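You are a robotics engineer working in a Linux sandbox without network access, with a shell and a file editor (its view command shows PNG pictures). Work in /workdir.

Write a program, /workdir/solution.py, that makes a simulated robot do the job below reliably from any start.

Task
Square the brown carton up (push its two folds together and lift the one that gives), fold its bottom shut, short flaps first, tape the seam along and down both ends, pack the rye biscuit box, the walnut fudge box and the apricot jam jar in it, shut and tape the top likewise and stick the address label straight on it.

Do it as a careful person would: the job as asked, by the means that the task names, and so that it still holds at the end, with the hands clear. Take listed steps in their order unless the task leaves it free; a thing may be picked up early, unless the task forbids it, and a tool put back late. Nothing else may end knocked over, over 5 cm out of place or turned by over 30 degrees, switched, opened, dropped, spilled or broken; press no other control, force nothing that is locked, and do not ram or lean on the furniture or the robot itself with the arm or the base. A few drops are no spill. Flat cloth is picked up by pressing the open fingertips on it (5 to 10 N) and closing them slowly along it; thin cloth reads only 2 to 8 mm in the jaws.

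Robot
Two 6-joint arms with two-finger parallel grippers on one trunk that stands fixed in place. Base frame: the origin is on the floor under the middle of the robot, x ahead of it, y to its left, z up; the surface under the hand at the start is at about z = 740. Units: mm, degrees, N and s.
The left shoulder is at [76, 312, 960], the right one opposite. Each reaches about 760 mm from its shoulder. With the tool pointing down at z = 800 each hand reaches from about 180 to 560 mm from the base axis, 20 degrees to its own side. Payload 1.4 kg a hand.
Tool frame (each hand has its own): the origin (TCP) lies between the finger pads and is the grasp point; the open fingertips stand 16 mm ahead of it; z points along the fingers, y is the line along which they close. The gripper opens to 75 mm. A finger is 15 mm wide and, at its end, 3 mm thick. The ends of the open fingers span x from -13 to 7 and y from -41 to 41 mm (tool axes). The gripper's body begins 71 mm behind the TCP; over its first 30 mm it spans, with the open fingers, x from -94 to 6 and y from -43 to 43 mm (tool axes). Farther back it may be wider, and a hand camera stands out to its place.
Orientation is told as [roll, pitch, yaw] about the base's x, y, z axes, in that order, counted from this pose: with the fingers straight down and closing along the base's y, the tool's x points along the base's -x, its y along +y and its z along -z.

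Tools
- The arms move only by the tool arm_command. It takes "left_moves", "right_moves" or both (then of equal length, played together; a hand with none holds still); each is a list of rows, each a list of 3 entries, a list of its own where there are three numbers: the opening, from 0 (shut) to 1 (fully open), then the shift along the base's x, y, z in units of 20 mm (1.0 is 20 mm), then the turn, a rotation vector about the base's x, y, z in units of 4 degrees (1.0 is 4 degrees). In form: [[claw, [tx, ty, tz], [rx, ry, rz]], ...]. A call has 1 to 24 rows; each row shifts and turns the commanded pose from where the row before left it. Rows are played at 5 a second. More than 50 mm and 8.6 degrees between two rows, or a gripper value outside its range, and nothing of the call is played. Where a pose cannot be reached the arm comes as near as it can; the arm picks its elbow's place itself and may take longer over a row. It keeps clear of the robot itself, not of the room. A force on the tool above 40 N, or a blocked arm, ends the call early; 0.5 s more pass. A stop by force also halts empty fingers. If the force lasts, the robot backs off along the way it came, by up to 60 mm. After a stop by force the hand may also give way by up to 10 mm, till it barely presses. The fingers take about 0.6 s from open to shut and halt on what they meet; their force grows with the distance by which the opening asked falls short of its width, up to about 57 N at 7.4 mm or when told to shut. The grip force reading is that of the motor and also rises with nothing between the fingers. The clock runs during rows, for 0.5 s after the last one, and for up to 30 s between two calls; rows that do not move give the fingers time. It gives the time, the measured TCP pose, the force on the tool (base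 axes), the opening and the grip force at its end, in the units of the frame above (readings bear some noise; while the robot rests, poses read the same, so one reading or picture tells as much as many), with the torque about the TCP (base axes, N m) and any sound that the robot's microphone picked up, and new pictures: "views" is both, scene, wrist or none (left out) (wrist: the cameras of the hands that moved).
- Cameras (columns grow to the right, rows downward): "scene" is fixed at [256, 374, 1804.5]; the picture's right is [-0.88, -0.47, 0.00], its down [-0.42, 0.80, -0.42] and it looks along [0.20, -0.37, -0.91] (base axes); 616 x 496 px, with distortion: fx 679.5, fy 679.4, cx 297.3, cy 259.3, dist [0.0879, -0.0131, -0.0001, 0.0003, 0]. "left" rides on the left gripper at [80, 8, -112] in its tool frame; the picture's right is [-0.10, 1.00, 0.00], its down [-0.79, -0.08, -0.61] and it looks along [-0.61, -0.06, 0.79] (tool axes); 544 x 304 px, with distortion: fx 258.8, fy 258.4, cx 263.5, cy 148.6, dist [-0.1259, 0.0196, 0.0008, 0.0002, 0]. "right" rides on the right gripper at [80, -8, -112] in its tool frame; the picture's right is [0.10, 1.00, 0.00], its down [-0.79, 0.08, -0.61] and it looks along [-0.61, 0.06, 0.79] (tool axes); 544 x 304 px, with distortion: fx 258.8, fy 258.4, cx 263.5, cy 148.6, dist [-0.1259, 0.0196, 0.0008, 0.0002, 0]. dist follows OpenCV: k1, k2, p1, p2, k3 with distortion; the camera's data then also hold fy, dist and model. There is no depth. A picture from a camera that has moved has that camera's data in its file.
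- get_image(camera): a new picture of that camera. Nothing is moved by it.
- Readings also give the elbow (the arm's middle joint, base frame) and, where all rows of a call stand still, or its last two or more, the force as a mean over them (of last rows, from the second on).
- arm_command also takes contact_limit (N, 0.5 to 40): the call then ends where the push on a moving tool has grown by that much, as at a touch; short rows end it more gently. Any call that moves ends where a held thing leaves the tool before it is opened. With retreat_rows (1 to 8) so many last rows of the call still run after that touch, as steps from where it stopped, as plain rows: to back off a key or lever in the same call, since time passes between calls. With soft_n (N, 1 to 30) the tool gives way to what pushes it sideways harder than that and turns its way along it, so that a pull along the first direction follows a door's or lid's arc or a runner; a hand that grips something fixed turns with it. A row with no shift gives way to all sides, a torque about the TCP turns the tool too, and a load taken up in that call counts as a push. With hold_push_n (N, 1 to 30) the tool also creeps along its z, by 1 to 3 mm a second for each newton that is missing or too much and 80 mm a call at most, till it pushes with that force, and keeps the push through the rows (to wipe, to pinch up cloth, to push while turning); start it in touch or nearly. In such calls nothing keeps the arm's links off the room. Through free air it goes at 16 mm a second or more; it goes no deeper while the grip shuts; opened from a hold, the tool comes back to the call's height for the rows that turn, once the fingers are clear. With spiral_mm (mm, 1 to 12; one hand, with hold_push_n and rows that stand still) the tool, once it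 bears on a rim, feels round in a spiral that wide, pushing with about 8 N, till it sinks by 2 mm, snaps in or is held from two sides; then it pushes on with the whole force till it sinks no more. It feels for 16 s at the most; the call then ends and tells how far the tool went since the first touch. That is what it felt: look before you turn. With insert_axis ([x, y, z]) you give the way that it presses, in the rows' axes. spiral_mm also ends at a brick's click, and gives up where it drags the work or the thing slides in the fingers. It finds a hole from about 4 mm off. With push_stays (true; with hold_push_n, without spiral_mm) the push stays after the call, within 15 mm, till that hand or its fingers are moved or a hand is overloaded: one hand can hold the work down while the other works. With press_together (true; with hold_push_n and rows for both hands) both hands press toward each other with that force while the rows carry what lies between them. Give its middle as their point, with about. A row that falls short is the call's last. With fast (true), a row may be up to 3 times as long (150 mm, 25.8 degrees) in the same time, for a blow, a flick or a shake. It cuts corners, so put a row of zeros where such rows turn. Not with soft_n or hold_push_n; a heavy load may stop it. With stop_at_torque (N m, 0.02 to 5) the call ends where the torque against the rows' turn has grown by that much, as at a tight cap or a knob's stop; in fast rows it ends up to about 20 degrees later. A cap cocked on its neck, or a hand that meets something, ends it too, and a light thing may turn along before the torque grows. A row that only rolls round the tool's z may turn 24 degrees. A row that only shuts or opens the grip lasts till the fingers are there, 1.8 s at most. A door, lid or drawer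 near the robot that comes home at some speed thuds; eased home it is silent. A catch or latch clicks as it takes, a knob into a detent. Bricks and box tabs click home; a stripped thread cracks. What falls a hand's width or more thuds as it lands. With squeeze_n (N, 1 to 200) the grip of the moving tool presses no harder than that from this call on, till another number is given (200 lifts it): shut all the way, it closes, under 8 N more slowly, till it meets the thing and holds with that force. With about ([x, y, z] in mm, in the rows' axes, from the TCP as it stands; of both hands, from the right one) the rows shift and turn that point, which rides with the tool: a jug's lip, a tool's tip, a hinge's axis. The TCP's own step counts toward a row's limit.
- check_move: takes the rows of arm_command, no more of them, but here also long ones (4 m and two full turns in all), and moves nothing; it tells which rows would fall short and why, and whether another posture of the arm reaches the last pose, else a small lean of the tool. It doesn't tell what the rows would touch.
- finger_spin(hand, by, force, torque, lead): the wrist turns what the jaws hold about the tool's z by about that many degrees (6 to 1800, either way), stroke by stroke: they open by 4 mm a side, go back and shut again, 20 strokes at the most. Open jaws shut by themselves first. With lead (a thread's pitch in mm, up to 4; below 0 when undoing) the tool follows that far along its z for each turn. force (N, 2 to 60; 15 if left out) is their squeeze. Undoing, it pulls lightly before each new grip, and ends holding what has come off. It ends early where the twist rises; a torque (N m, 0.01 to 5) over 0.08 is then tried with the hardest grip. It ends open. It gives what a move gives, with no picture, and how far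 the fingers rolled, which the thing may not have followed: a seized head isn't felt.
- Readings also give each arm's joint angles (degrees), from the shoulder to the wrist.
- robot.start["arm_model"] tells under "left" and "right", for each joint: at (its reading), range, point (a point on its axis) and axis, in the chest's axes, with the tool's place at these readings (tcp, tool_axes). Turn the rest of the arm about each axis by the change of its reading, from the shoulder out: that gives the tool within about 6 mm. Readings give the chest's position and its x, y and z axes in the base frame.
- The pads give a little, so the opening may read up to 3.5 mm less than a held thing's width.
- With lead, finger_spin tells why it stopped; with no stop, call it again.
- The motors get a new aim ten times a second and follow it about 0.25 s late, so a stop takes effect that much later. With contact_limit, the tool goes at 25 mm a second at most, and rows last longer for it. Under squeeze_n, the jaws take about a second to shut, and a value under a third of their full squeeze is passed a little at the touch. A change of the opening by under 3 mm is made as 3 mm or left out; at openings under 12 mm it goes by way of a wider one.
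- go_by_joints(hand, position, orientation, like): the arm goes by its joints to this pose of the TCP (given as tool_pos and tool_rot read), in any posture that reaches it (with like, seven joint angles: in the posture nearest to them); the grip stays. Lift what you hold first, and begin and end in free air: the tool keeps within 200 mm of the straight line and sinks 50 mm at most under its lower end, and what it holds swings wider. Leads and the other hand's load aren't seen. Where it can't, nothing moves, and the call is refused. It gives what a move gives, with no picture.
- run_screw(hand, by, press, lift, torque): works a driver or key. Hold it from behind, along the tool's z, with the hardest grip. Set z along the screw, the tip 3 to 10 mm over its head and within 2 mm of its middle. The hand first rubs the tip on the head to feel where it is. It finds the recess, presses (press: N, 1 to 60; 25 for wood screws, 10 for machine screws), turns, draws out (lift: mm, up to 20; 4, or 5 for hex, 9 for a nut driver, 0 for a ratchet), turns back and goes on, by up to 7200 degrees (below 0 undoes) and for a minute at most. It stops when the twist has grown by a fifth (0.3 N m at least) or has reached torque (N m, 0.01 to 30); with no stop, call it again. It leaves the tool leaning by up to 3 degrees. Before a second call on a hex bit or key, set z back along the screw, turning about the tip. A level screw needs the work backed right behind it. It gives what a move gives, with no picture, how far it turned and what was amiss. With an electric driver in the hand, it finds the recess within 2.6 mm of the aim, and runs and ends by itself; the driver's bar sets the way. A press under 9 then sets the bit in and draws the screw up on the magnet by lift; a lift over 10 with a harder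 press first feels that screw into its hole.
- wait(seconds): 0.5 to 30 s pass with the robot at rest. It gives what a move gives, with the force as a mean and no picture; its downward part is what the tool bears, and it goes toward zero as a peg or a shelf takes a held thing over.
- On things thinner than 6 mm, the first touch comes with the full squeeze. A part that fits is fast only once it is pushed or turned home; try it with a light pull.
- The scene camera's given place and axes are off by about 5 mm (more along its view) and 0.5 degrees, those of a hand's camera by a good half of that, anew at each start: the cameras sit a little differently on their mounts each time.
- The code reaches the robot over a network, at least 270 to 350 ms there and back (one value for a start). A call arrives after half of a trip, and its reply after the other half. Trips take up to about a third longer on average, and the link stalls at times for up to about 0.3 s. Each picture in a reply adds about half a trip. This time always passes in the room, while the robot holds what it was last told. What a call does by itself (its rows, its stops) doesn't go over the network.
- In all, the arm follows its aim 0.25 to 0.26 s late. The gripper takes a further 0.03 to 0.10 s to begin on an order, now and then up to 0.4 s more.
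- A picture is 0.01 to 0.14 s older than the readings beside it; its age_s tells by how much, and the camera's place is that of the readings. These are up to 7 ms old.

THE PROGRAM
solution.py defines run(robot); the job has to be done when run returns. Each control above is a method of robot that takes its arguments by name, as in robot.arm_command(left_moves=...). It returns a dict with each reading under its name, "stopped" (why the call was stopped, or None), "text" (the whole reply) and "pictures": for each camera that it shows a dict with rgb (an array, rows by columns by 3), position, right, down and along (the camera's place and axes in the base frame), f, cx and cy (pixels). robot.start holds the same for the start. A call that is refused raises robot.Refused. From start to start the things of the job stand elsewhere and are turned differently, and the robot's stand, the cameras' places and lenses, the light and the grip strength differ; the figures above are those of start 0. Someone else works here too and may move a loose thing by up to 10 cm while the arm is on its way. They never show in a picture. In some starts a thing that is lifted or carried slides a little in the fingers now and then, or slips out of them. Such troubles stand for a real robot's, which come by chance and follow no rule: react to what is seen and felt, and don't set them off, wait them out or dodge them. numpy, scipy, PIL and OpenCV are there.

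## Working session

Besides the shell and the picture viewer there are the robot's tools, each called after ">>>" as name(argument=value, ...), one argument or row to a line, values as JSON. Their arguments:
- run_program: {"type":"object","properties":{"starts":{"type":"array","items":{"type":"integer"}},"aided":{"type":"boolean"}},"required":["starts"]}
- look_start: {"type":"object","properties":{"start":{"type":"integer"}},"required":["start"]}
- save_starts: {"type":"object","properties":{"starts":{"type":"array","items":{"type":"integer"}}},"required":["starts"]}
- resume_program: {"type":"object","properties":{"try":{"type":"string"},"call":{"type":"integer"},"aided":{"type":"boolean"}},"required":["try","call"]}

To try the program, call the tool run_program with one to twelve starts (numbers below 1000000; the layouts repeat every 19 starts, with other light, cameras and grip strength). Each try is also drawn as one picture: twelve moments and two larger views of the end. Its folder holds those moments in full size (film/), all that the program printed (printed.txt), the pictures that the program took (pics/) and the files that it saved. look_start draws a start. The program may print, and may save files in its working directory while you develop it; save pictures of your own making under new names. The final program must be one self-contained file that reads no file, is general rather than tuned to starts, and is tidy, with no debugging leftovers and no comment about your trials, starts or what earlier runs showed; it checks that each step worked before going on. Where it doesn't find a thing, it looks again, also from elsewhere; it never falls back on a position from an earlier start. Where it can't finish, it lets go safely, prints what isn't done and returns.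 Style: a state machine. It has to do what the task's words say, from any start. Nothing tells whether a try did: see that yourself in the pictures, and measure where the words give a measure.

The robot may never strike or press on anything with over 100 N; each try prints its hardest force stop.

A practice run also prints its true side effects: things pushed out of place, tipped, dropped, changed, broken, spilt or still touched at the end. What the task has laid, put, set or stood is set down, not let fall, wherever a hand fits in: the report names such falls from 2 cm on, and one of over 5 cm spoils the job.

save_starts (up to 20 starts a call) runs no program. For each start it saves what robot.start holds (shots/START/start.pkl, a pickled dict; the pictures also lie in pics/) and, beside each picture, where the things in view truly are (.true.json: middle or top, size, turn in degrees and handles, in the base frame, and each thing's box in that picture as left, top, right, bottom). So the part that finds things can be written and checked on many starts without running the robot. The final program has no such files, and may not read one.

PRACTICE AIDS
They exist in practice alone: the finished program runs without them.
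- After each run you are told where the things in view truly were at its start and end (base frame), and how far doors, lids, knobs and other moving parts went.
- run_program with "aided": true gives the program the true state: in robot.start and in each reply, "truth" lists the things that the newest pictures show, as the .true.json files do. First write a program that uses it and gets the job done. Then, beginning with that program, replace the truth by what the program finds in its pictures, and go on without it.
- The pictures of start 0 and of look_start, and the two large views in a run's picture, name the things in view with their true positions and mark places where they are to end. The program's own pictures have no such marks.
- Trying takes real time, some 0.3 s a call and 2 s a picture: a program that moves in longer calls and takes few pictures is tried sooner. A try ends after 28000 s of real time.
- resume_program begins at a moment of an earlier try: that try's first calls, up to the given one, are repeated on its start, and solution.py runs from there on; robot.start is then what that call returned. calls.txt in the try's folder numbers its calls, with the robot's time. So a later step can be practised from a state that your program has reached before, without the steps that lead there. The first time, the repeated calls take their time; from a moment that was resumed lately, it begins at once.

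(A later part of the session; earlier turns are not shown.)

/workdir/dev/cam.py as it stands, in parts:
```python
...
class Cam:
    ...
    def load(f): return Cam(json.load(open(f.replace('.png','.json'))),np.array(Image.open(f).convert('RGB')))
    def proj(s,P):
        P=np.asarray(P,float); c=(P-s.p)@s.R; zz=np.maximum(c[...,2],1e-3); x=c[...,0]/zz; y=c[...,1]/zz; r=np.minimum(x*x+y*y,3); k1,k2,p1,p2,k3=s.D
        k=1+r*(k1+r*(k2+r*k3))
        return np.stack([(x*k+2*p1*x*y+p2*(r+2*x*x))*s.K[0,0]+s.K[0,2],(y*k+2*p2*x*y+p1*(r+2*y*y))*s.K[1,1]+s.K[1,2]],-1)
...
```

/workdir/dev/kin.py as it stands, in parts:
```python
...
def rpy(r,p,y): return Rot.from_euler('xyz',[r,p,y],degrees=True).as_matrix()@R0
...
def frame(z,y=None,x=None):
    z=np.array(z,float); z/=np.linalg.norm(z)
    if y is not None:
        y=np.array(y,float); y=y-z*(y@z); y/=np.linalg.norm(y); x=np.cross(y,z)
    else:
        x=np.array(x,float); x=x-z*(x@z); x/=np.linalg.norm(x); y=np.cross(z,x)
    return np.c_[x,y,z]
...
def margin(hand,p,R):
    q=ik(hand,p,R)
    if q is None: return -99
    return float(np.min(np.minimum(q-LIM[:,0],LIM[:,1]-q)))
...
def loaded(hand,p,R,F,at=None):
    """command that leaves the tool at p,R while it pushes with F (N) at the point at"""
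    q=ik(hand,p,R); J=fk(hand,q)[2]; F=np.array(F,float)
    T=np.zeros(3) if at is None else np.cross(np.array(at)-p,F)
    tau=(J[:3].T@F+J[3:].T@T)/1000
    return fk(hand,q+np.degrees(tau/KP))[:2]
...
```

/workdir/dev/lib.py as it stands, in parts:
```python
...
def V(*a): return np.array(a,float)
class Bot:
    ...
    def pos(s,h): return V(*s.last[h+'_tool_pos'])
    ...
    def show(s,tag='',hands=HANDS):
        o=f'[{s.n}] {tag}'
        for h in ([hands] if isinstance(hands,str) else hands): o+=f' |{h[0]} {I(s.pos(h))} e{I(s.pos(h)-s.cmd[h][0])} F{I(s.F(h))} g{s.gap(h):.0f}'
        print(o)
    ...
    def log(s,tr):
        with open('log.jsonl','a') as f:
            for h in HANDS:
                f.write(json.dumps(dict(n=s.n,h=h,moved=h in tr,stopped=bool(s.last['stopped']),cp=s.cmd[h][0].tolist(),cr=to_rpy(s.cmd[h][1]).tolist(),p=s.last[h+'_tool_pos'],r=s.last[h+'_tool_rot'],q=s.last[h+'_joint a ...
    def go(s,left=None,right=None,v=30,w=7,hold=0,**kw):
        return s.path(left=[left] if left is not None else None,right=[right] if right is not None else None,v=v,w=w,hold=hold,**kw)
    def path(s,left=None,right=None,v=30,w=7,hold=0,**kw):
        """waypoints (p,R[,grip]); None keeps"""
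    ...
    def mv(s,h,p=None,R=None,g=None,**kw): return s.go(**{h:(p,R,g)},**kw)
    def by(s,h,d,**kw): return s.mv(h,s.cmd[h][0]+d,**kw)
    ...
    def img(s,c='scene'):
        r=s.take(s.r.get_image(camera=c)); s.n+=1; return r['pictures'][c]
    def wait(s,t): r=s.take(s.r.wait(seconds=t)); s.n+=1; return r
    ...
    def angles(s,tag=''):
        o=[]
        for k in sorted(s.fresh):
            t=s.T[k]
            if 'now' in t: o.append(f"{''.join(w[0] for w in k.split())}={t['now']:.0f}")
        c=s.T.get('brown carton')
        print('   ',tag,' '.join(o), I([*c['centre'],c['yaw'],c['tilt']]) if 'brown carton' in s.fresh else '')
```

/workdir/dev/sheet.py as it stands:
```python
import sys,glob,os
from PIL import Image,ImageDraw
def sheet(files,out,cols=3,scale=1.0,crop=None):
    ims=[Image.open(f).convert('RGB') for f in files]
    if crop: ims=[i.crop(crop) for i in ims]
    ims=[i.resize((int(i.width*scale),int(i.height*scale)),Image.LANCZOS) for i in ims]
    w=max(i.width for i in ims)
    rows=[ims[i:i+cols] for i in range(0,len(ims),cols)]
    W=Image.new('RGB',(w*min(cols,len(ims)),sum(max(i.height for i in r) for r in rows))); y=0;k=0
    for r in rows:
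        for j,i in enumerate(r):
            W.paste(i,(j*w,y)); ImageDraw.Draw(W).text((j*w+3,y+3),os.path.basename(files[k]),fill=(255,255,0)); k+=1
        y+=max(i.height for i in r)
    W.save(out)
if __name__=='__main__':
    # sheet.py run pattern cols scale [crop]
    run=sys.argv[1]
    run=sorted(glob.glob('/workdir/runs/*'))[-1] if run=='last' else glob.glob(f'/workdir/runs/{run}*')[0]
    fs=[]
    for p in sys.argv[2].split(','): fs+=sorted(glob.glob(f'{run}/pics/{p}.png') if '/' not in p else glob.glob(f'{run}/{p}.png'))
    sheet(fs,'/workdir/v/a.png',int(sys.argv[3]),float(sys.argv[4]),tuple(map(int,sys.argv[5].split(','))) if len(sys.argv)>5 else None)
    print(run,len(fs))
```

View /workdir/v/a.png

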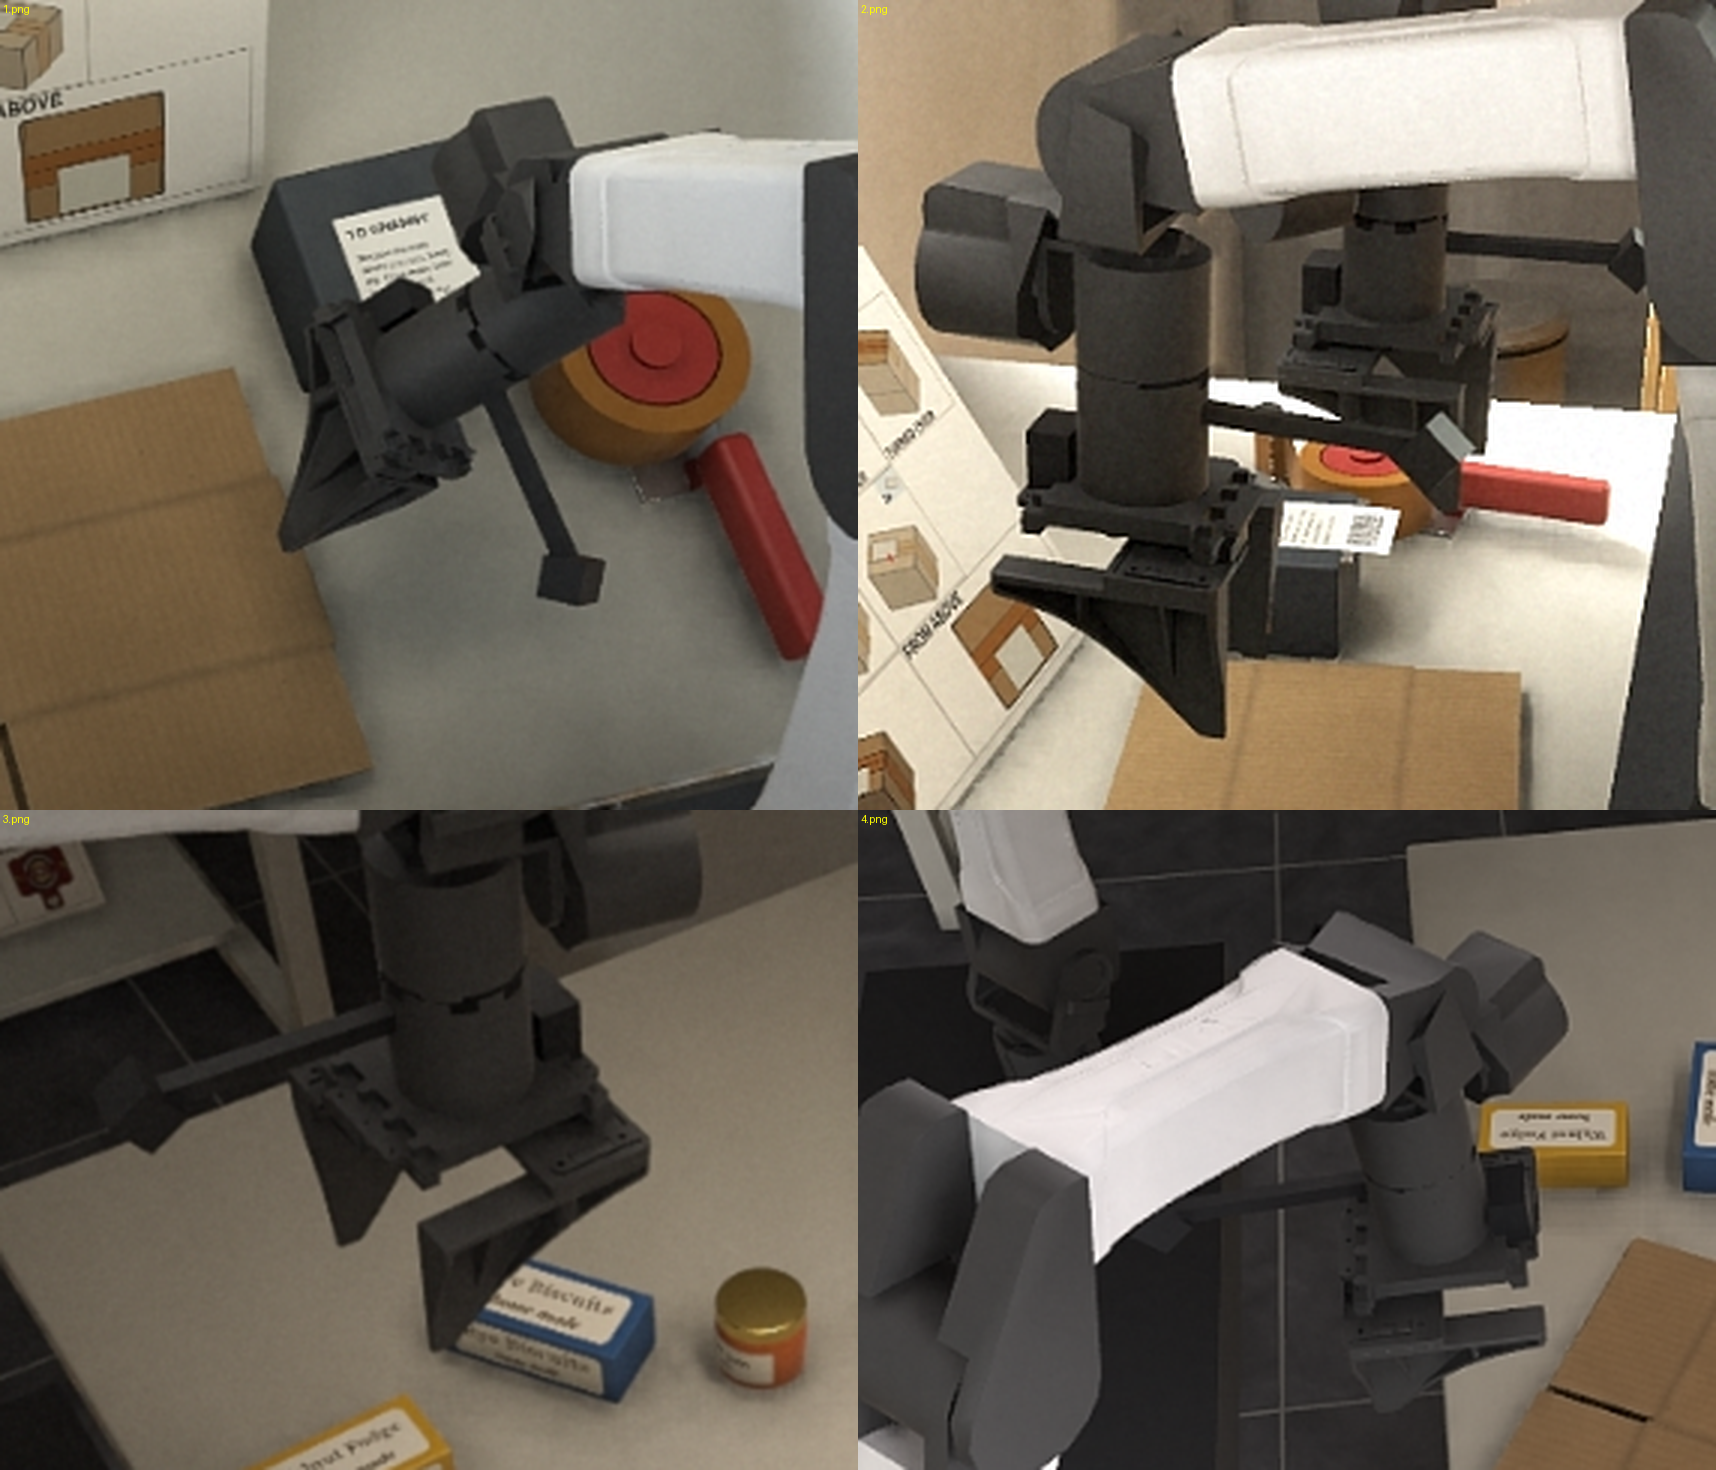

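```bash
cd /workdir; cat > solution.py <<'E'
import sys; sys.path.insert(0,'/workdir/dev')
from lib import *
def run(robot):
    b=Bot(robot); b.verb=25
    RL=rpy(-20,0,0); RR=rpy(20,0,0); x=335
    tip=lambda t,R: t-R@V(-3,0,16)
    tl=V(x,140,742); tr=V(x,-240,742)
    b.go(left=(tip(tl+V(0,0,60),RL),RL,0),right=(tip(tr+V(0,0,60),RR),RR,0))
    b.go(left=(tip(tl+V(0,0,12),RL),RL),right=(tip(tr+V(0,0,12),RR),RR),v=15)
    z={}
    for h,R in (('left',RL),('right',RR)):
        b.by(h,V(0,0,-25),v=4,contact_limit=3); z[h]=(b.pos(h)+R@V(-3,0,16))[2]
    print(z)
    def push(f,hl,hr,up=0):
        a=V(x,127-f*.15,z['left']+hl); c=V(x,-227+f*.15,z['right']+hr+up)
        b.go(left=loaded('left',tip(a,RL),RL,V(0,-f,0),a),right=loaded('right',tip(c,RR),RR,V(0,f,0),c),v=6,w=3)
    for hl,hr in ((1,6),(1,3),(1,8)):
        b.go(left=(tip(V(x,136,z['left']+hl),RL),RL),right=(tip(V(x,-236,z['right']+hr),RR),RR),v=8); b.show()
        push(0,hl,hr); push(10,hl,hr); b.show()
        for f,up in ((15,10),(28,20)):
            push(f,hl,hr,up); b.img(); b.show(f); b.angles(b.T['left wall']['now'])
        if b.T['left wall']['now']>10: return
        push(10,hl,hr); push(0,hl,hr)
E
```

```text
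(no output)
```

>>> run_program(
  starts=[7],
  aided=true,
)

```text
start 7: the program ran to its end; ended at 46 s after 29 calls; force stops 0; side effects: parcel is still touched; parcel right is still touched; parcel back is still touched; parcel left is still touched; picture: runs/008_start7/film.png
truly, at the start (base frame, mm): brown carton middle [359.0, 25.0, 742.0], turned -90.0 degrees; rye biscuit box middle [400.0, 240.0, 760.0], turned -90.0 degrees; brown carton inside top [312.0, 25.0, 818.0], turned -90.0 degrees; walnut fudge box middle [305.0, 212.0, 758.0], turned -80.0 degrees; apricot jam jar middle [495.0, 230.0, 765.0], turned -90.0 degrees; address label middle [485.0, -320.0, 815.0], turned -90.0 degrees; brown carton back wall middle [359.0, -125.0, 751.0], turned to 178.0 degrees (shut 90.0, open 0.0); brown carton back bottom flap middle [268.0, -125.0, 751.0], turned to 0.0 degrees (shut 90.0, open 0.0); brown carton back top flap middle [451.0, -125.0, 751.0], turned to 0.0 degrees (shut 90.0, open 0.0); brown carton front bottom flap middle [268.0, 25.0, 742.0], turned to 0.0 degrees (shut 90.0, open 0.0); brown carton left wall middle [359.0, 50.0, 748.0], turned to 2.0 degrees (shut 90.0, open 0.0); brown carton left bottom flap middle [272.0, 50.0, 748.0], turned to 0.0 degrees (shut 90.0, open 0.0); brown carton left top flap middle [447.0, 50.0, 748.0], turned to 0.0 degrees (shut 90.0, open 0.0); brown carton front top flap middle [451.0, 25.0, 742.0], turned to 0.0 degrees (shut 90.0, open 0.0); label feeder middle [515.0, -320.0, 777.0], turned -90.0 degrees; red tape gun middle [386.0, -455.0, 769.0], turned 0.0 degrees
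truly, at the end (base frame, mm): brown carton middle [366.0, 24.0, 742.0], turned -92.0 degrees; rye biscuit box middle [400.0, 240.0, 760.0], turned -90.0 degrees; brown carton inside top [319.0, 26.0, 819.0], turned -92.0 degrees; walnut fudge box middle [313.0, 269.0, 758.0], turned -79.0 degrees; apricot jam jar middle [495.0, 230.0, 765.0], turned -90.0 degrees; address label middle [485.0, -320.0, 815.0], turned -90.0 degrees; brown carton left wall middle [367.0, 51.0, 759.0], turned to 10.3 degrees (shut 90.0, open 0.0); brown carton right wall middle [359.0, -150.0, 755.0], turned to 10.3 degrees (shut 90.0, open 0.0); brown carton left bottom flap middle [279.0, 54.0, 759.0], turned to 0.0 degrees (shut 90.0, open 0.0); brown carton right bottom flap middle [271.0, -147.0, 755.0], turned to -0.0 degrees (shut 90.0, open 0.0); brown carton back wall middle [360.0, -124.0, 772.0], turned to 169.7 degrees (shut 90.0, open 0.0); brown carton front bottom flap middle [274.0, 28.0, 742.0], turned to 0.0 degrees (shut 90.0, open 0.0); brown carton back bottom flap middle [269.0, -120.0, 772.0], turned to 0.0 degrees (shut 90.0, open 0.0); brown carton left top flap middle [454.0, 47.0, 759.0], turned to 0.0 degrees (shut 90.0, open 0.0); brown carton back top flap middle [451.0, -127.0, 772.0], turned to 0.0 degrees (shut 90.0, open 0.0); brown carton front top flap middle [457.0, 20.0, 742.0], turned to 0.0 degrees (shut 90.0, open 0.0)
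truly, parts that move: brown carton back wall turns from 90 (shut) to 0 (open) degrees: 178 at the start, 169.7 to 178 on the way, 169.7 at the end; brown carton back bottom flap turns from 90 (shut) to 0 (open) degrees: 0 at the start, 0 to 0 on the way, 0 at the end; brown carton back top flap turns from 90 (shut) to 0 (open) degrees: 0 at the start, 0 to 0 on the way, 0 at the end; brown carton front bottom flap turns from 90 (shut) to 0 (open) degrees: 0 at the start, 0 to 0 on the way, 0 at the end; brown carton left wall turns from 90 (shut) to 0 (open) degrees: 2 at the start, 2 to 10.3 on the way, 10.3 at the end; brown carton left bottom flap turns from 90 (shut) to 0 (open) degrees: 0 at the start, 0 to 0 on the way, 0 at the end; brown carton left top flap turns from 90 (shut) to 0 (open) degrees: 0 at the start, 0 to 0 on the way, 0 at the end; brown carton front top flap turns from 90 (shut) to 0 (open) degrees: 0 at the start, 0 to 0 on the way, 0 at the end
  [3] note ['stopped in row 6 (left ha']
  [4] note ['stopped in row 6 (right h']
{'left': np.float64(740.8649180674255), 'right': np.float64(741.7649180674255)}
[5]  |l (331,142,757) e(-1,1,0) F(-1,0,0) g0 |r (332,-243,761) e(0,-1,-2) F(2,0,-1) g0
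[7]  |l (332,125,760) e(-5,18,-8) F(-1,9,0) g0 |r (330,-227,764) e(-2,-18,-7) F(1,-9,-2) g0
[9] 15 |l (333,123,760) e(-7,28,-14) F(1,14,1) g0 |r (330,-226,774) e(-2,-29,-13) F(-1,-11,-1) g0
    5.1 bbf=0 btf=0 bw=175 fbf=0 ftf=0 lbf=0 ltf=0 lw=5 (361,25,742,-91,0)
[11] 28 |l (337,119,761) e(-7,54,-31) F(1,27,-1) g0 |r (328,-223,786) e(-4,-54,-28) F(2,-25,1) g0
    9.9 bbf=0 btf=0 bw=170 fbf=0 ftf=0 lbf=0 ltf=0 lw=10 (362,23,742,-91,0)
[14]  |l (332,140,756) e(0,-1,0) F(2,-1,-1) g0 |r (332,-240,761) e(0,2,1) F(0,0,1) g0
[16]  |l (333,126,760) e(-4,19,-7) F(0,8,0) g0 |r (331,-227,762) e(-1,-19,-7) F(-1,-8,0) g0
[18] 15 |l (335,124,760) e(-5,29,-13) F(-2,14,0) g0 |r (330,-226,770) e(-2,-29,-14) F(1,-13,-2) g0
    2.0 bbf=0 btf=0 bw=178 fbf=0 ftf=0 lbf=0 ltf=0 lw=2 (363,25,745,-91,1)
[20] 28 |l (337,120,760) e(-7,55,-32) F(-2,28,0) g0 |r (328,-222,782) e(-4,-53,-29) F(1,-27,0) g0
    2.0 bbf=0 btf=0 bw=178 fbf=0 ftf=0 lbf=0 ltf=0 lw=2 (364,25,747,-92,3)
[23]  |l (334,141,756) e(2,0,0) F(2,-1,-2) g0 |r (332,-240,763) e(0,1,-2) F(0,1,-2) g0
[25]  |l (334,126,760) e(-4,19,-8) F(1,8,0) g0 |r (330,-226,765) e(-2,-18,-9) F(-2,-7,0) g0
[27] 15 |l (335,124,760) e(-5,30,-14) F(-1,12,1) g0 |r (331,-225,774) e(-1,-28,-15) F(2,-13,-2) g0
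    5.4 bbf=0 btf=0 bw=175 fbf=0 ftf=0 lbf=0 ltf=0 lw=5 (364,25,742,-91,0)
[29] 28 |l (338,120,761) e(-6,55,-32) F(-2,27,0) g0 |r (328,-221,787) e(-3,-52,-29) F(1,-25,2) g0
    10.3 bbf=0 btf=0 bw=170 fbf=0 ftf=0 lbf=0 ltf=0 lw=10 (366,24,742,-92,0)
```

```bash
cd /workdir; cat > solution.py <<'E'
import sys; sys.path.insert(0,'/workdir/dev')
from lib import *
def run(robot):
    b=Bot(robot); b.verb=25
    RL=rpy(-20,0,0); RR=rpy(20,0,0); x=345
    tip=lambda t,R: t-R@V(-3,0,16)
    tl=V(x,140,742); tr=V(x,-240,742)
    b.go(left=(tip(tl+V(0,0,60),RL),RL,0),right=(tip(tr+V(0,0,60),RR),RR,0))
    z={'left':741,'right':742}
    def pose(f,th):
        t=np.radians(th)
        a=V(x,127-f*.15,z['left']+1); c=V(x,-77-150*np.cos(t)+f*.15,z['right']+2+150*np.sin(t)-max(0,th-20)*.2)
        return loaded('left',tip(a,RL),RL,V(0,-f,0),a),loaded('right',tip(c,RR),RR,V(0,f,0),c)
    def push(L):
        P=[pose(*x) for x in L]; b.path(left=[p[0] for p in P],right=[p[1] for p in P],v=7,w=3); b.img(); b.show(L[-1]); b.angles()
    b.go(left=(tip(V(x,136,742),RL),RL),right=(tip(V(x,-236,749),RR),RR),v=12)
    push([(0,2),(12,2),(20,5),(20,10),(12,15),(6,22)])
    push([(4,30),(3,45)])
    push([(2,60)])
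    push([(1,75),(1,90)])
    def rel(tag):
        p=b.cmd['right'][0]
        b.mv('right',V(x,-190,p[2]),v=8); b.img(); b.angles(tag+' released'); b.wait(10); b.img(); b.angles('10 s')
    rel('90')
    b.by('left',V(0,0,220))
    for th in (105,120,135):
        b.mv('right',tip(V(x,-190,830),RR),RR,v=15); b.mv('right',tip(V(x,-79-85/np.tan(np.radians(th)),830),RR),v=8); b.img(); b.angles(th); rel(str(th))
E
```

```text
(no output)
```

>>> run_program(
  starts=[7],
  aided=true,
)

```text
start 7: the program ran to its end; ended at 110 s after 37 calls; force stops 0; side effects: none; picture: runs/009_start7/film.png
truly, at the start (base frame, mm): brown carton middle [359.0, 25.0, 742.0], turned -90.0 degrees; rye biscuit box middle [400.0, 240.0, 760.0], turned -90.0 degrees; brown carton inside top [312.0, 25.0, 818.0], turned -90.0 degrees; walnut fudge box middle [305.0, 212.0, 758.0], turned -80.0 degrees; apricot jam jar middle [495.0, 230.0, 765.0], turned -90.0 degrees; address label middle [485.0, -320.0, 815.0], turned -90.0 degrees; brown carton back wall middle [359.0, -125.0, 751.0], turned to 178.0 degrees (shut 90.0, open 0.0); brown carton back bottom flap middle [268.0, -125.0, 751.0], turned to 0.0 degrees (shut 90.0, open 0.0); brown carton back top flap middle [451.0, -125.0, 751.0], turned to 0.0 degrees (shut 90.0, open 0.0); brown carton front bottom flap middle [268.0, 25.0, 742.0], turned to 0.0 degrees (shut 90.0, open 0.0); brown carton left wall middle [359.0, 50.0, 748.0], turned to 2.0 degrees (shut 90.0, open 0.0); brown carton left bottom flap middle [272.0, 50.0, 748.0], turned to 0.0 degrees (shut 90.0, open 0.0); brown carton left top flap middle [447.0, 50.0, 748.0], turned to 0.0 degrees (shut 90.0, open 0.0); brown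 carton front top flap middle [451.0, 25.0, 742.0], turned to 0.0 degrees (shut 90.0, open 0.0); label feeder middle [515.0, -320.0, 777.0], turned -90.0 degrees; red tape gun middle [386.0, -455.0, 769.0], turned 0.0 degrees
truly, at the end (base frame, mm): brown carton middle [358.0, 30.0, 742.0], turned -90.0 degrees; rye biscuit box middle [400.0, 240.0, 760.0], turned -90.0 degrees; brown carton inside top [310.0, 30.0, 818.0], turned -90.0 degrees; walnut fudge box middle [303.0, 215.0, 758.0], turned -81.0 degrees; apricot jam jar middle [495.0, 230.0, 765.0], turned -90.0 degrees; address label middle [485.0, -320.0, 815.0], turned -90.0 degrees; brown carton right wall middle [357.0, -138.0, 775.0], turned to 26.1 degrees (shut 90.0, open 0.0); brown carton back wall middle [357.0, -105.0, 812.0], turned to 153.9 degrees (shut 90.0, open 0.0); brown carton right bottom flap middle [269.0, -138.0, 775.0], turned to -0.0 degrees (shut 90.0, open 0.0); brown carton back bottom flap middle [266.0, -104.0, 812.0], turned to 0.0 degrees (shut 90.0, open 0.0); brown carton back top flap middle [448.0, -105.0, 812.0], turned to -0.0 degrees (shut 90.0, open 0.0); brown carton left wall middle [358.0, 64.0, 778.0], turned to 26.1 degrees (shut 90.0, open 0.0); brown carton left bottom flap middle [270.0, 64.0, 778.0], turned to 0.0 degrees (shut 90.0, open 0.0); label feeder middle [515.0, -320.0, 777.0], turned -90.0 degrees; brown carton left top flap middle [445.0, 63.0, 778.0], turned to 1.2 degrees (shut 90.0, open 0.0); brown carton front bottom flap middle [266.0, 31.0, 742.0], turned to 0.1 degrees (shut 90.0, open 0.0)
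truly, parts that move: brown carton back wall turns from 90 (shut) to 0 (open) degrees: 178 at the start, 102.7 to 178 on the way, 153.9 at the end; brown carton back bottom flap turns from 90 (shut) to 0 (open) degrees: 0 at the start, 0 to 0 on the way, 0 at the end; brown carton back top flap turns from 90 (shut) to 0 (open) degrees: 0 at the start, 0 to 0 on the way, -0 at the end; brown carton front bottom flap turns from 90 (shut) to 0 (open) degrees: 0 at the start, 0 to 0.1 on the way, 0.1 at the end; brown carton left wall turns from 90 (shut) to 0 (open) degrees: 2 at the start, 2 to 77.3 on the way, 26.1 at the end; brown carton left bottom flap turns from 90 (shut) to 0 (open) degrees: 0 at the start, 0 to 0 on the way, 0 at the end; brown carton left top flap turns from 90 (shut) to 0 (open) degrees: 0 at the start, 0 to 1.3 on the way, 1.2 at the end; brown carton front top flap turns from 90 (shut) to 0 (open) degrees: 0 at the start, 0 to 0.2 on the way, 0.2 at the end
[4] (6, 22) |l (343,127,759) e(-2,10,-4) F(2,5,3) g0 |r (343,-222,814) e(0,-15,-6) F(0,-6,-1) g0
     bbf=0 btf=0 bw=178 fbf=0 ftf=0 lbf=0 ltf=0 lw=2 (359,27,755,-91,8)
[6] (3, 45) |l (342,135,757) e(-2,10,-3) F(0,7,4) g0 |r (338,-202,856) e(-5,-21,-6) F(0,-11,0) g0
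     bbf=0 btf=0 bw=178 fbf=0 ftf=0 lbf=0 ltf=0 lw=2 (356,37,767,-91,15)
[8] (2, 60) |l (341,140,756) e(-2,13,-3) F(3,6,7) g0 |r (333,-188,874) e(-9,-35,-9) F(0,-14,3) g0
     bbf=0 btf=0 bw=178 fbf=0 ftf=-0 lbf=0 ltf=0 lw=2 (354,44,772,-92,18)
[10] (1, 90) |l (341,145,755) e(-1,15,-3) F(2,9,11) g0 |r (331,-102,901) e(-12,-22,5) F(1,-11,24) g0
     bbf=-0 btf=-0 bw=103 fbf=0 lbf=0 ltf=0 lw=77 rbf=-0 rtf=-0 rw=77 (352,43,742,-93,0)
    90 released bbf=-0 btf=-0 bw=153 fbf=0 ftf=0 lbf=0 ltf=1 lw=27 rbf=-0 (357,43,742,-90,0)
    10 s bbf=0 btf=-0 bw=154 fbf=0 ftf=0 lbf=0 ltf=1 lw=26 rbf=-0 (358,30,742,-90,0)
    105 bbf=0 btf=-0 bw=154 fbf=0 ftf=0 lbf=0 ltf=1 lw=26 rbf=-0 (358,30,742,-90,0)
    105 released bbf=0 btf=-0 bw=154 fbf=0 ftf=0 lbf=0 ltf=1 lw=26 rbf=-0 (358,30,742,-90,0)
    10 s bbf=0 btf=-0 bw=154 fbf=0 ftf=0 lbf=0 ltf=1 lw=26 rbf=-0 (358,30,742,-90,0)
    120 bbf=0 btf=-0 bw=154 fbf=0 ftf=0 lbf=0 ltf=1 lw=26 rbf=-0 (358,30,742,-90,0)
    120 released bbf=0 btf=-0 bw=154 fbf=0 ftf=0 lbf=0 ltf=1 lw=26 rbf=-0 (358,30,742,-90,0)
    10 s bbf=0 btf=-0 bw=154 fbf=0 ftf=0 lbf=0 ltf=1 lw=26 rbf=-0 (358,30,742,-90,0)
    135 bbf=0 btf=-0 bw=154 fbf=0 ftf=0 lbf=0 ltf=1 lw=26 rbf=-0 (358,30,742,-90,0)
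    135 released bbf=0 btf=-0 bw=154 fbf=0 ftf=0 lbf=0 ltf=1 lw=26 rbf=-0 (358,30,742,-90,0)
    10 s bbf=0 btf=-0 bw=154 fbf=0 ftf=0 lbf=0 ltf=1 lw=26 rbf=-0 (358,30,742,-90,0)
```

```bash
cd /workdir; cat > solution.py <<'E'
import sys; sys.path.insert(0,'/workdir/dev')
from lib import *
def run(robot):
    b=Bot(robot); b.verb=25
    RR=frame(V(0.1,1,-1.1),x=V(0,-1,-1))
    print(margin('right',V(360,-60,880),RR))
    b.go(left=(V(360,100,860),rpy(0,0,0),0),right=(V(360,-60,860),RR,1),views='wrist'); b.show()
    b.go(left=(V(360,100,860),rpy(0,0,90),0)); b.img('right'); b.show()
    b.go(left=(V(360,100,860),rpy(0,0,90),1)); b.img('right'); b.show()
    b.go(left=(V(360,130,860),rpy(0,0,-90),0)); b.img('right'); b.show()
E
```

```text
(no output)
```

>>> run_program(
  starts=[7],
)

```text
start 7: the program ran to its end; ended at 18 s after 8 calls; force stops 0; side effects: none; picture: runs/010_start7/film.png
truly, at the start (base frame, mm): brown carton middle [359.0, 25.0, 742.0], turned -90.0 degrees; rye biscuit box middle [400.0, 240.0, 760.0], turned -90.0 degrees; brown carton inside top [312.0, 25.0, 818.0], turned -90.0 degrees; walnut fudge box middle [305.0, 212.0, 758.0], turned -80.0 degrees; apricot jam jar middle [495.0, 230.0, 765.0], turned -90.0 degrees; address label middle [485.0, -320.0, 815.0], turned -90.0 degrees; brown carton back wall middle [359.0, -125.0, 751.0], turned to 178.0 degrees (shut 90.0, open 0.0); brown carton back bottom flap middle [268.0, -125.0, 751.0], turned to 0.0 degrees (shut 90.0, open 0.0); brown carton back top flap middle [451.0, -125.0, 751.0], turned to 0.0 degrees (shut 90.0, open 0.0); brown carton front bottom flap middle [268.0, 25.0, 742.0], turned to 0.0 degrees (shut 90.0, open 0.0);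 brown carton left wall middle [359.0, 50.0, 748.0], turned to 2.0 degrees (shut 90.0, open 0.0); brown carton left bottom flap middle [272.0, 50.0, 748.0], turned to 0.0 degrees (shut 90.0, open 0.0); brown carton left top flap middle [447.0, 50.0, 748.0], turned to 0.0 degrees (shut 90.0, open 0.0); brown carton front top flap middle [451.0, 25.0, 742.0], turned to 0.0 degrees (shut 90.0, open 0.0); label feeder middle [515.0, -320.0, 777.0], turned -90.0 degrees; red tape gun middle [386.0, -455.0, 769.0], turned 0.0 degrees
truly, at the end (base frame, mm): brown carton middle [359.0, 25.0, 742.0], turned -90.0 degrees; rye biscuit box middle [400.0, 240.0, 760.0], turned -90.0 degrees; brown carton inside top [312.0, 25.0, 818.0], turned -90.0 degrees; walnut fudge box middle [305.0, 212.0, 758.0], turned -80.0 degrees; apricot jam jar middle [495.0, 230.0, 765.0], turned -90.0 degrees; address label middle [485.0, -320.0, 815.0], turned -90.0 degrees; brown carton back wall middle [359.0, -125.0, 751.0], turned to 178.0 degrees (shut 90.0, open 0.0); brown carton left wall middle [359.0, 50.0, 748.0], turned to 2.0 degrees (shut 90.0, open 0.0); brown carton back top flap middle [451.0, -125.0, 751.0], turned to 0.0 degrees (shut 90.0, open 0.0); brown carton back bottom flap middle [268.0, -125.0, 751.0], turned to 0.0 degrees (shut 90.0, open 0.0); brown carton left top flap middle [447.0, 50.0, 748.0], turned to 0.0 degrees (shut 90.0, open 0.0); brown carton left bottom flap middle [272.0, 50.0, 748.0], turned to 0.0 degrees (shut 90.0, open 0.0); brown carton front top flap middle [451.0, 25.0, 742.0], turned to 0.0 degrees (shut 90.0, open 0.0); brown carton front bottom flap middle [268.0, 25.0, 742.0], turned to 0.0 degrees (shut 90.0, open 0.0); label feeder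 middle [515.0, -320.0, 777.0], turned -90.0 degrees; parcel leaflet middle [705.0, -70.0, 873.0], turned -90.0 degrees
truly, parts that move: brown carton back wall turns from 90 (shut) to 0 (open) degrees: 178 at the start, 178 to 178 on the way, 178 at the end; brown carton back bottom flap turns from 90 (shut) to 0 (open) degrees: 0 at the start, 0 to 0 on the way, 0 at the end; brown carton back top flap turns from 90 (shut) to 0 (open) degrees: 0 at the start, 0 to 0 on the way, 0 at the end; brown carton front bottom flap turns from 90 (shut) to 0 (open) degrees: 0 at the start, 0 to 0 on the way, 0 at the end; brown carton left wall turns from 90 (shut) to 0 (open) degrees: 2 at the start, 2 to 2 on the way, 2 at the end; brown carton left bottom flap turns from 90 (shut) to 0 (open) degrees: 0 at the start, 0 to 0 on the way, 0 at the end; brown carton left top flap turns from 90 (shut) to 0 (open) degrees: 0 at the start, 0 to 0 on the way, 0 at the end; brown carton front top flap turns from 90 (shut) to 0 (open) degrees: 0 at the start, 0 to 0 on the way, 0 at the end
54.37869431486213
[1]  |l (359,101,861) e(-1,1,1) F(-3,2,0) g0 |r (359,-60,861) e(-1,0,1) F(1,0,0) g75
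[3]  |l (361,100,860) e(1,0,0) F(3,-1,-1) g0 |r (359,-61,861) e(-1,-1,1) F(0,0,0) g75
[5]  |l (361,100,860) e(1,0,0) F(-1,1,0) g74 |r (359,-61,861) e(-1,-1,1) F(-1,0,0) g75
[8]  |l (360,132,859) e(0,2,-1) F(3,-2,-1) g0 |r (359,-61,861) e(-1,-1,1) F(-1,0,0) g75
```

```bash
cd /workdir; cat > dev/t.py <<'E'
import sys,glob; sys.path.insert(0,'/workdir/dev')
from cam import *
from kin import *
run=sorted(glob.glob('runs/*'))[-1]
fs=sorted(glob.glob(run+'/pics/*right.png'))[1:]
print(fs)
ims=[]
for f,p,R,ax in zip(fs,([360,100,860],[360,100,860],[360,100,860],[360,130,860]),(rpy(0,0,0),rpy(0,0,90),rpy(0,0,90),rpy(0,0,-90)),(0,1,1,1)):
    c=Cam.load(f); k=3
    a=np.arange(-110,100,1/k); z=np.arange(-130,40,1/k)
    A,Zz=np.meshgrid(a,z); P=np.array(p)+A[...,None]*R[:,ax]+Zz[...,None]*R[:,2]
    uv=c.proj(P).astype(np.float32); im=cv2.remap(c.rgb,uv[...,0],uv[...,1],cv2.INTER_CUBIC)
    im=(255*(im/255.)**.6).astype(np.uint8)
    for u in range(-100,100,20): cv2.line(im,((u+110)*k,0),((u+110)*k,600),(0,160,160)); cv2.putText(im,str(u),((u+110)*k,10),0,.35,(255,255,0))
    for u in range(-120,40,20): cv2.line(im,(0,(u+130)*k),(700,(u+130)*k),(0,160,160)); cv2.putText(im,str(u),(0,(u+130)*k),0,.35,(255,255,0))
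    ims.append(im)
Image.fromarray(np.vstack([np.hstack(ims[:2]),np.hstack(ims[2:])])).save('v/a.png')
E
python3 dev/t.py
```

```text
['runs/010_start7/pics/001_right.png', 'runs/010_start7/pics/004_right.png', 'runs/010_start7/pics/006_right.png', 'runs/010_start7/pics/010_right.png']
```

View /workdir/v/a.png

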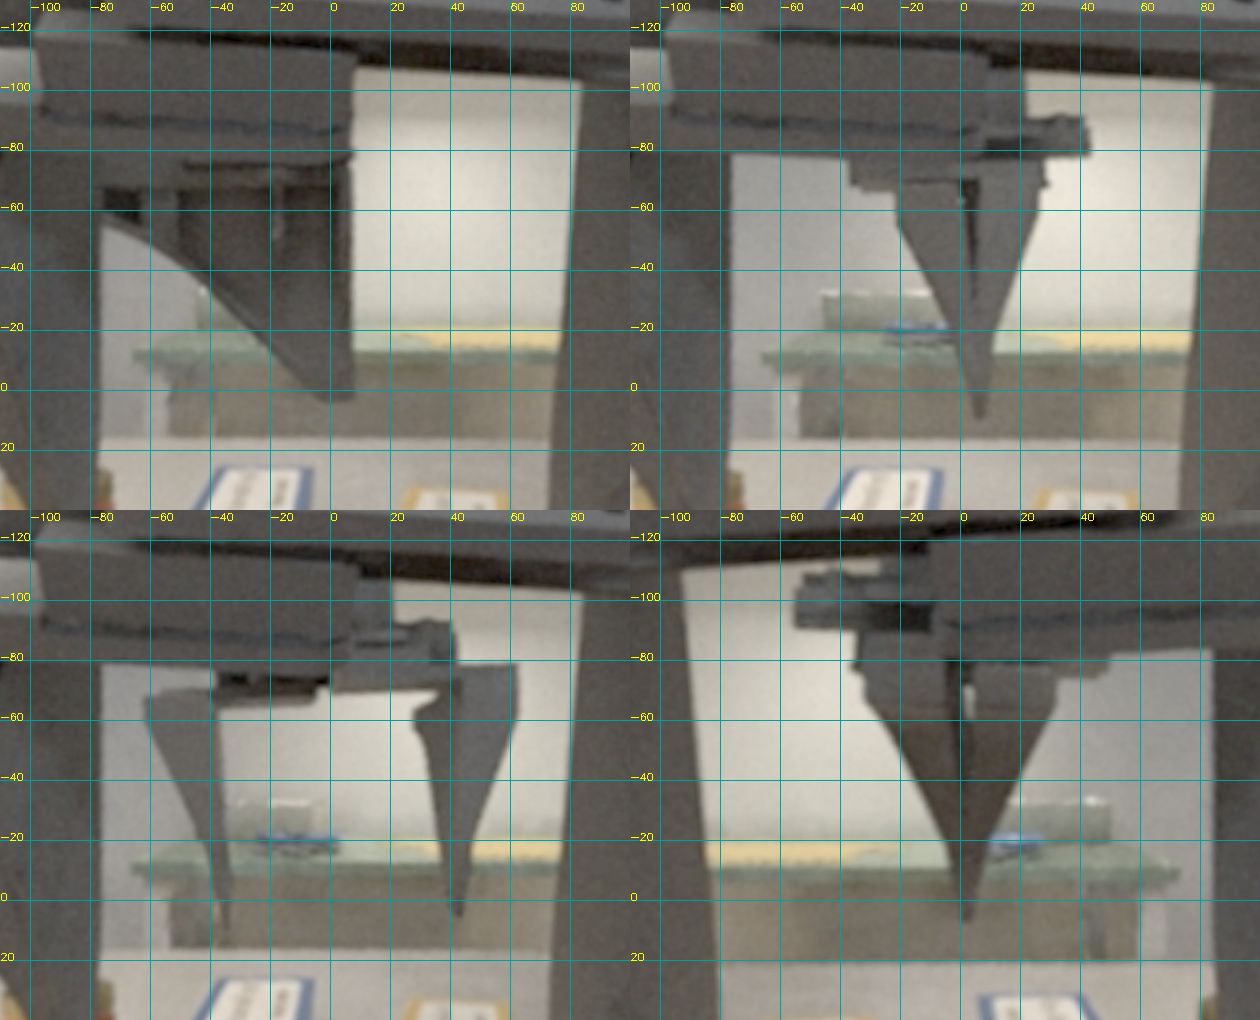

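```bash
cd /workdir; cat > solution.py <<'E'
import sys; sys.path.insert(0,'/workdir/dev')
from lib import *
def run(robot):
    b=Bot(robot); b.verb=25
    RL=rpy(-33,0,0); RR=rpy(24,0,0); x=340
    tip=lambda t,R: t-R@V(0,0,16)
    tl=V(x,140,742); tr=V(x,-240,742)
    b.go(left=(tip(tl+V(0,0,60),RL),RL,0),right=(tip(tr+V(0,0,60),RR),RR,0))
    z={'left':741,'right':742}
    def pose(f,th):
        t=np.radians(th)
        a=V(x,127-f*.15,z['left']+1); c=V(x,-77-150*np.cos(t)+f*.15,z['right']+2+150*np.sin(t)-max(0,th-20)*.2)
        return loaded('left',tip(a,RL),RL,V(0,-f,-f*.15),a),loaded('right',tip(c,RR),RR,V(0,f,0),c)
    def push(L):
        P=[pose(*x) for x in L]; b.path(left=[p[0] for p in P],right=[p[1] for p in P],v=7,w=3); b.img(); b.show(L[-1]); b.angles()
    b.go(left=(tip(V(x,136,742),RL),RL),right=(tip(V(x,-236,749),RR),RR),v=12); b.show()
    push([(0,2),(10,2)])
    push([(12,5),(12,10),(10,15),(6,22)])
    push([(4,30),(3,45),(2,60)])
    push([(1,75),(1,90)])
    def rel(tag,y=-190):
        p=b.cmd['right'][0]
        b.mv('right',V(x,y,p[2]),v=8); b.img(); b.angles(tag+' released'); b.wait(10); b.img(); b.angles('10 s')
    push([(0,100)])
    rel('100')
E
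```

```text
(no output)
```

>>> run_program(
  starts=[7],
  aided=true,
)

```text
start 7: the program ran to its end; ended at 36 s after 16 calls; force stops 0; side effects: parcel left is still touched; picture: runs/011_start7/film.png
truly, at the start (base frame, mm): brown carton middle [359.0, 25.0, 742.0], turned -90.0 degrees; rye biscuit box middle [400.0, 240.0, 760.0], turned -90.0 degrees; brown carton inside top [312.0, 25.0, 818.0], turned -90.0 degrees; walnut fudge box middle [305.0, 212.0, 758.0], turned -80.0 degrees; apricot jam jar middle [495.0, 230.0, 765.0], turned -90.0 degrees; address label middle [485.0, -320.0, 815.0], turned -90.0 degrees; brown carton back wall middle [359.0, -125.0, 751.0], turned to 178.0 degrees (shut 90.0, open 0.0); brown carton back bottom flap middle [268.0, -125.0, 751.0], turned to 0.0 degrees (shut 90.0, open 0.0); brown carton back top flap middle [451.0, -125.0, 751.0], turned to 0.0 degrees (shut 90.0, open 0.0); brown carton front bottom flap middle [268.0, 25.0, 742.0], turned to 0.0 degrees (shut 90.0, open 0.0); brown carton left wall middle [359.0, 50.0, 748.0], turned to 2.0 degrees (shut 90.0, open 0.0); brown carton left bottom flap middle [272.0, 50.0, 748.0], turned to 0.0 degrees (shut 90.0, open 0.0); brown carton left top flap middle [447.0, 50.0, 748.0], turned to 0.0 degrees (shut 90.0, open 0.0); brown carton front top flap middle [451.0, 25.0, 742.0], turned to 0.0 degrees (shut 90.0, open 0.0); label feeder middle [515.0, -320.0, 777.0], turned -90.0 degrees; red tape gun middle [386.0, -455.0, 769.0], turned 0.0 degrees
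truly, at the end (base frame, mm): brown carton middle [360.0, 23.0, 742.0], turned -90.0 degrees; rye biscuit box middle [400.0, 240.0, 760.0], turned -90.0 degrees; brown carton inside top [313.0, 23.0, 818.0], turned -90.0 degrees; walnut fudge box middle [305.0, 212.0, 758.0], turned -80.0 degrees; apricot jam jar middle [495.0, 230.0, 765.0], turned -90.0 degrees; address label middle [485.0, -320.0, 815.0], turned -90.0 degrees; brown carton left wall middle [360.0, 48.0, 748.0], turned to 2.0 degrees (shut 90.0, open 0.0); brown carton left bottom flap middle [273.0, 48.0, 748.0], turned to 0.0 degrees (shut 90.0, open 0.0); brown carton front bottom flap middle [269.0, 23.0, 742.0], turned to 0.0 degrees (shut 90.0, open 0.0); brown carton left top flap middle [448.0, 48.0, 748.0], turned to 0.0 degrees (shut 90.0, open 0.0); brown carton back wall middle [360.0, -127.0, 751.0], turned to 178.0 degrees (shut 90.0, open 0.0); brown carton front top flap middle [451.0, 23.0, 742.0], turned to 0.0 degrees (shut 90.0, open 0.0); brown carton back bottom flap middle [268.0, -127.0, 751.0], turned to 0.0 degrees (shut 90.0, open 0.0); brown carton back top flap middle [451.0, -127.0, 751.0], turned to 0.0 degrees (shut 90.0, open 0.0); label feeder middle [515.0, -320.0, 777.0], turned -90.0 degrees; red tape gun middle [386.0, -455.0, 769.0], turned 0.0 degrees
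truly, parts that move: brown carton back wall turns from 90 (shut) to 0 (open) degrees: 178 at the start, 178 to 178 on the way, 178 at the end; brown carton back bottom flap turns from 90 (shut) to 0 (open) degrees: 0 at the start, 0 to 0 on the way, 0 at the end; brown carton back top flap turns from 90 (shut) to 0 (open) degrees: 0 at the start, 0 to 0 on the way, 0 at the end; brown carton front bottom flap turns from 90 (shut) to 0 (open) degrees: 0 at the start, 0 to 0 on the way, 0 at the end; brown carton left wall turns from 90 (shut) to 0 (open) degrees: 2 at the start, 2 to 2 on the way, 2 at the end; brown carton left bottom flap turns from 90 (shut) to 0 (open) degrees: 0 at the start, 0 to 0 on the way, 0 at the end; brown carton left top flap turns from 90 (shut) to 0 (open) degrees: 0 at the start, 0 to 0 on the way, 0 at the end; brown carton front top flap turns from 90 (shut) to 0 (open) degrees: 0 at the start, 0 to 0 on the way, 0 at the end
[2]  |l (340,138,763) e(0,-7,7) F(0,1,10) g0 |r (338,-244,772) e(-2,-1,8) F(-10,-5,30) g0
[4] (10, 2) |l (342,119,765) e(0,1,-1) F(-1,0,1) g0 |r (344,-225,772) e(5,-14,-1) F(-6,-9,19) g0
     bbf=0 btf=0 bw=178 fbf=0 ftf=0 lbf=0 ltf=0 lw=2 (360,22,742,-90,0)
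[6] (6, 22) |l (341,123,762) e(0,-2,1) F(2,-1,-1) g0 |r (339,-207,820) e(0,1,0) F(1,-1,-2) g0
     bbf=0 btf=0 bw=178 fbf=0 ftf=0 lbf=0 ltf=0 lw=2 (360,22,742,-90,0)
[8] (2, 60) |l (341,126,762) e(1,-6,4) F(2,0,1) g0 |r (340,-153,881) e(0,1,-1) F(0,0,-2) g0
     bbf=0 btf=0 bw=178 fbf=0 ftf=0 lbf=0 ltf=0 lw=2 (360,23,742,-90,0)
[10] (1, 90) |l (341,128,761) e(1,-6,5) F(-2,-2,4) g0 |r (340,-81,896) e(0,0,0) F(-4,-1,0) g0
     bbf=0 btf=0 bw=178 fbf=0 ftf=0 lbf=0 ltf=0 lw=2 (360,23,742,-90,0)
[12] (0, 100) |l (341,128,761) e(1,-8,6) F(-2,-2,4) g0 |r (340,-58,891) e(0,0,1) F(-3,-2,-1) g0
     bbf=0 btf=0 bw=178 fbf=0 ftf=0 lbf=0 ltf=0 lw=2 (360,23,742,-90,0)
    100 released bbf=0 btf=0 bw=178 fbf=0 ftf=0 lbf=0 ltf=0 lw=2 (360,23,742,-90,0)
    10 s bbf=0 btf=0 bw=178 fbf=0 ftf=0 lbf=0 ltf=0 lw=2 (360,23,742,-90,0)
```

```bash
cd /workdir; python3 - <<'E'
import sys; sys.path.insert(0,'dev')
from lib import *
for l in open('runs/011_start7/log.jsonl'):
    d=json.loads(l)
    if d['n'] in (2,3,11):
        F=V(*d['F']);T=V(*d['T'])*1000; r=np.cross(F,T)/(F@F); print(d['n'],d['h'],d['p'],d['r'],F,T,'closest',r+d['p'],'dir',F/np.linalg.norm(F))
E
python3 dev/sheet.py last '004_scene' 1 2.5 100,100,616,400
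```

```text
2 left [340.4, 137.7, 762.6] [-35.8, 0.6, 0.5] [ 0.2  0.8 10.4] [220.  80. -30.] closest [332.5 158.8 761.1] dir [0.  0.1 1. ]
2 right [338.3, -243.6, 771.5] [23.7, 0.6, 0.2] [-10.4  -5.2  29.8] [-1090. -3190.  -890.] closest [ 435.7 -284.4  798.4] dir [-0.3 -0.2  0.9]
3 left [342.3, 118.7, 764.9] [-37.8, 0.1, -0.4] [-0.6  0.1  1.2] [ 60.   0. -10.] closest [341.7 155.2 761.6] dir [-0.4  0.1  0.9]
3 right [344.0, -224.7, 772.3] [25.8, 0.8, -3.1] [-6.4 -9.  19. ] [ -980. -1980. -1250.] closest [ 445.2 -279.8  780.3] dir [-0.3 -0.4  0.9]
11 left [341.2, 128.0, 761.0] [-35.8, 0.5, 0.2] [-1.9 -1.5  4.5] [-40. -30.  10.] closest [345.8 121.8 760.9] dir [-0.4 -0.3  0.9]
11 right [339.9, -57.7, 891.1] [24.2, 0.0, 0.3] [-3.2 -1.5 -0.9] [-20.  30.  50.] closest [336.3 -44.3 881.6] dir [-0.9 -0.4 -0.2]Traceback (most recent call last):
  File "/workdir/dev/sheet.py", line 21, in <module>
    sheet(fs,'/workdir/v/a.png',int(sys.argv[3]),float(sys.argv[4]),tuple(map(int,sys.argv[5].split(','))) if len(sys.argv)>5 else None)
    ~~~~~^^^^^^^^^^^^^^^^^^^^^^^^^^^^^^^^^^^^^^^^^^^^^^^^^^^^^^^^^^^^^^^^^^^^^^^^^^^^^^^^^^^^^^^^^^^^^^^^^^^^^^^^^^^^^^^^^^^^^^^^^^^^^^^
  File "/workdir/dev/sheet.py", line 7, in sheet
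    w=max(i.width for i in ims)
ValueError: max() iterable argument is empty
```

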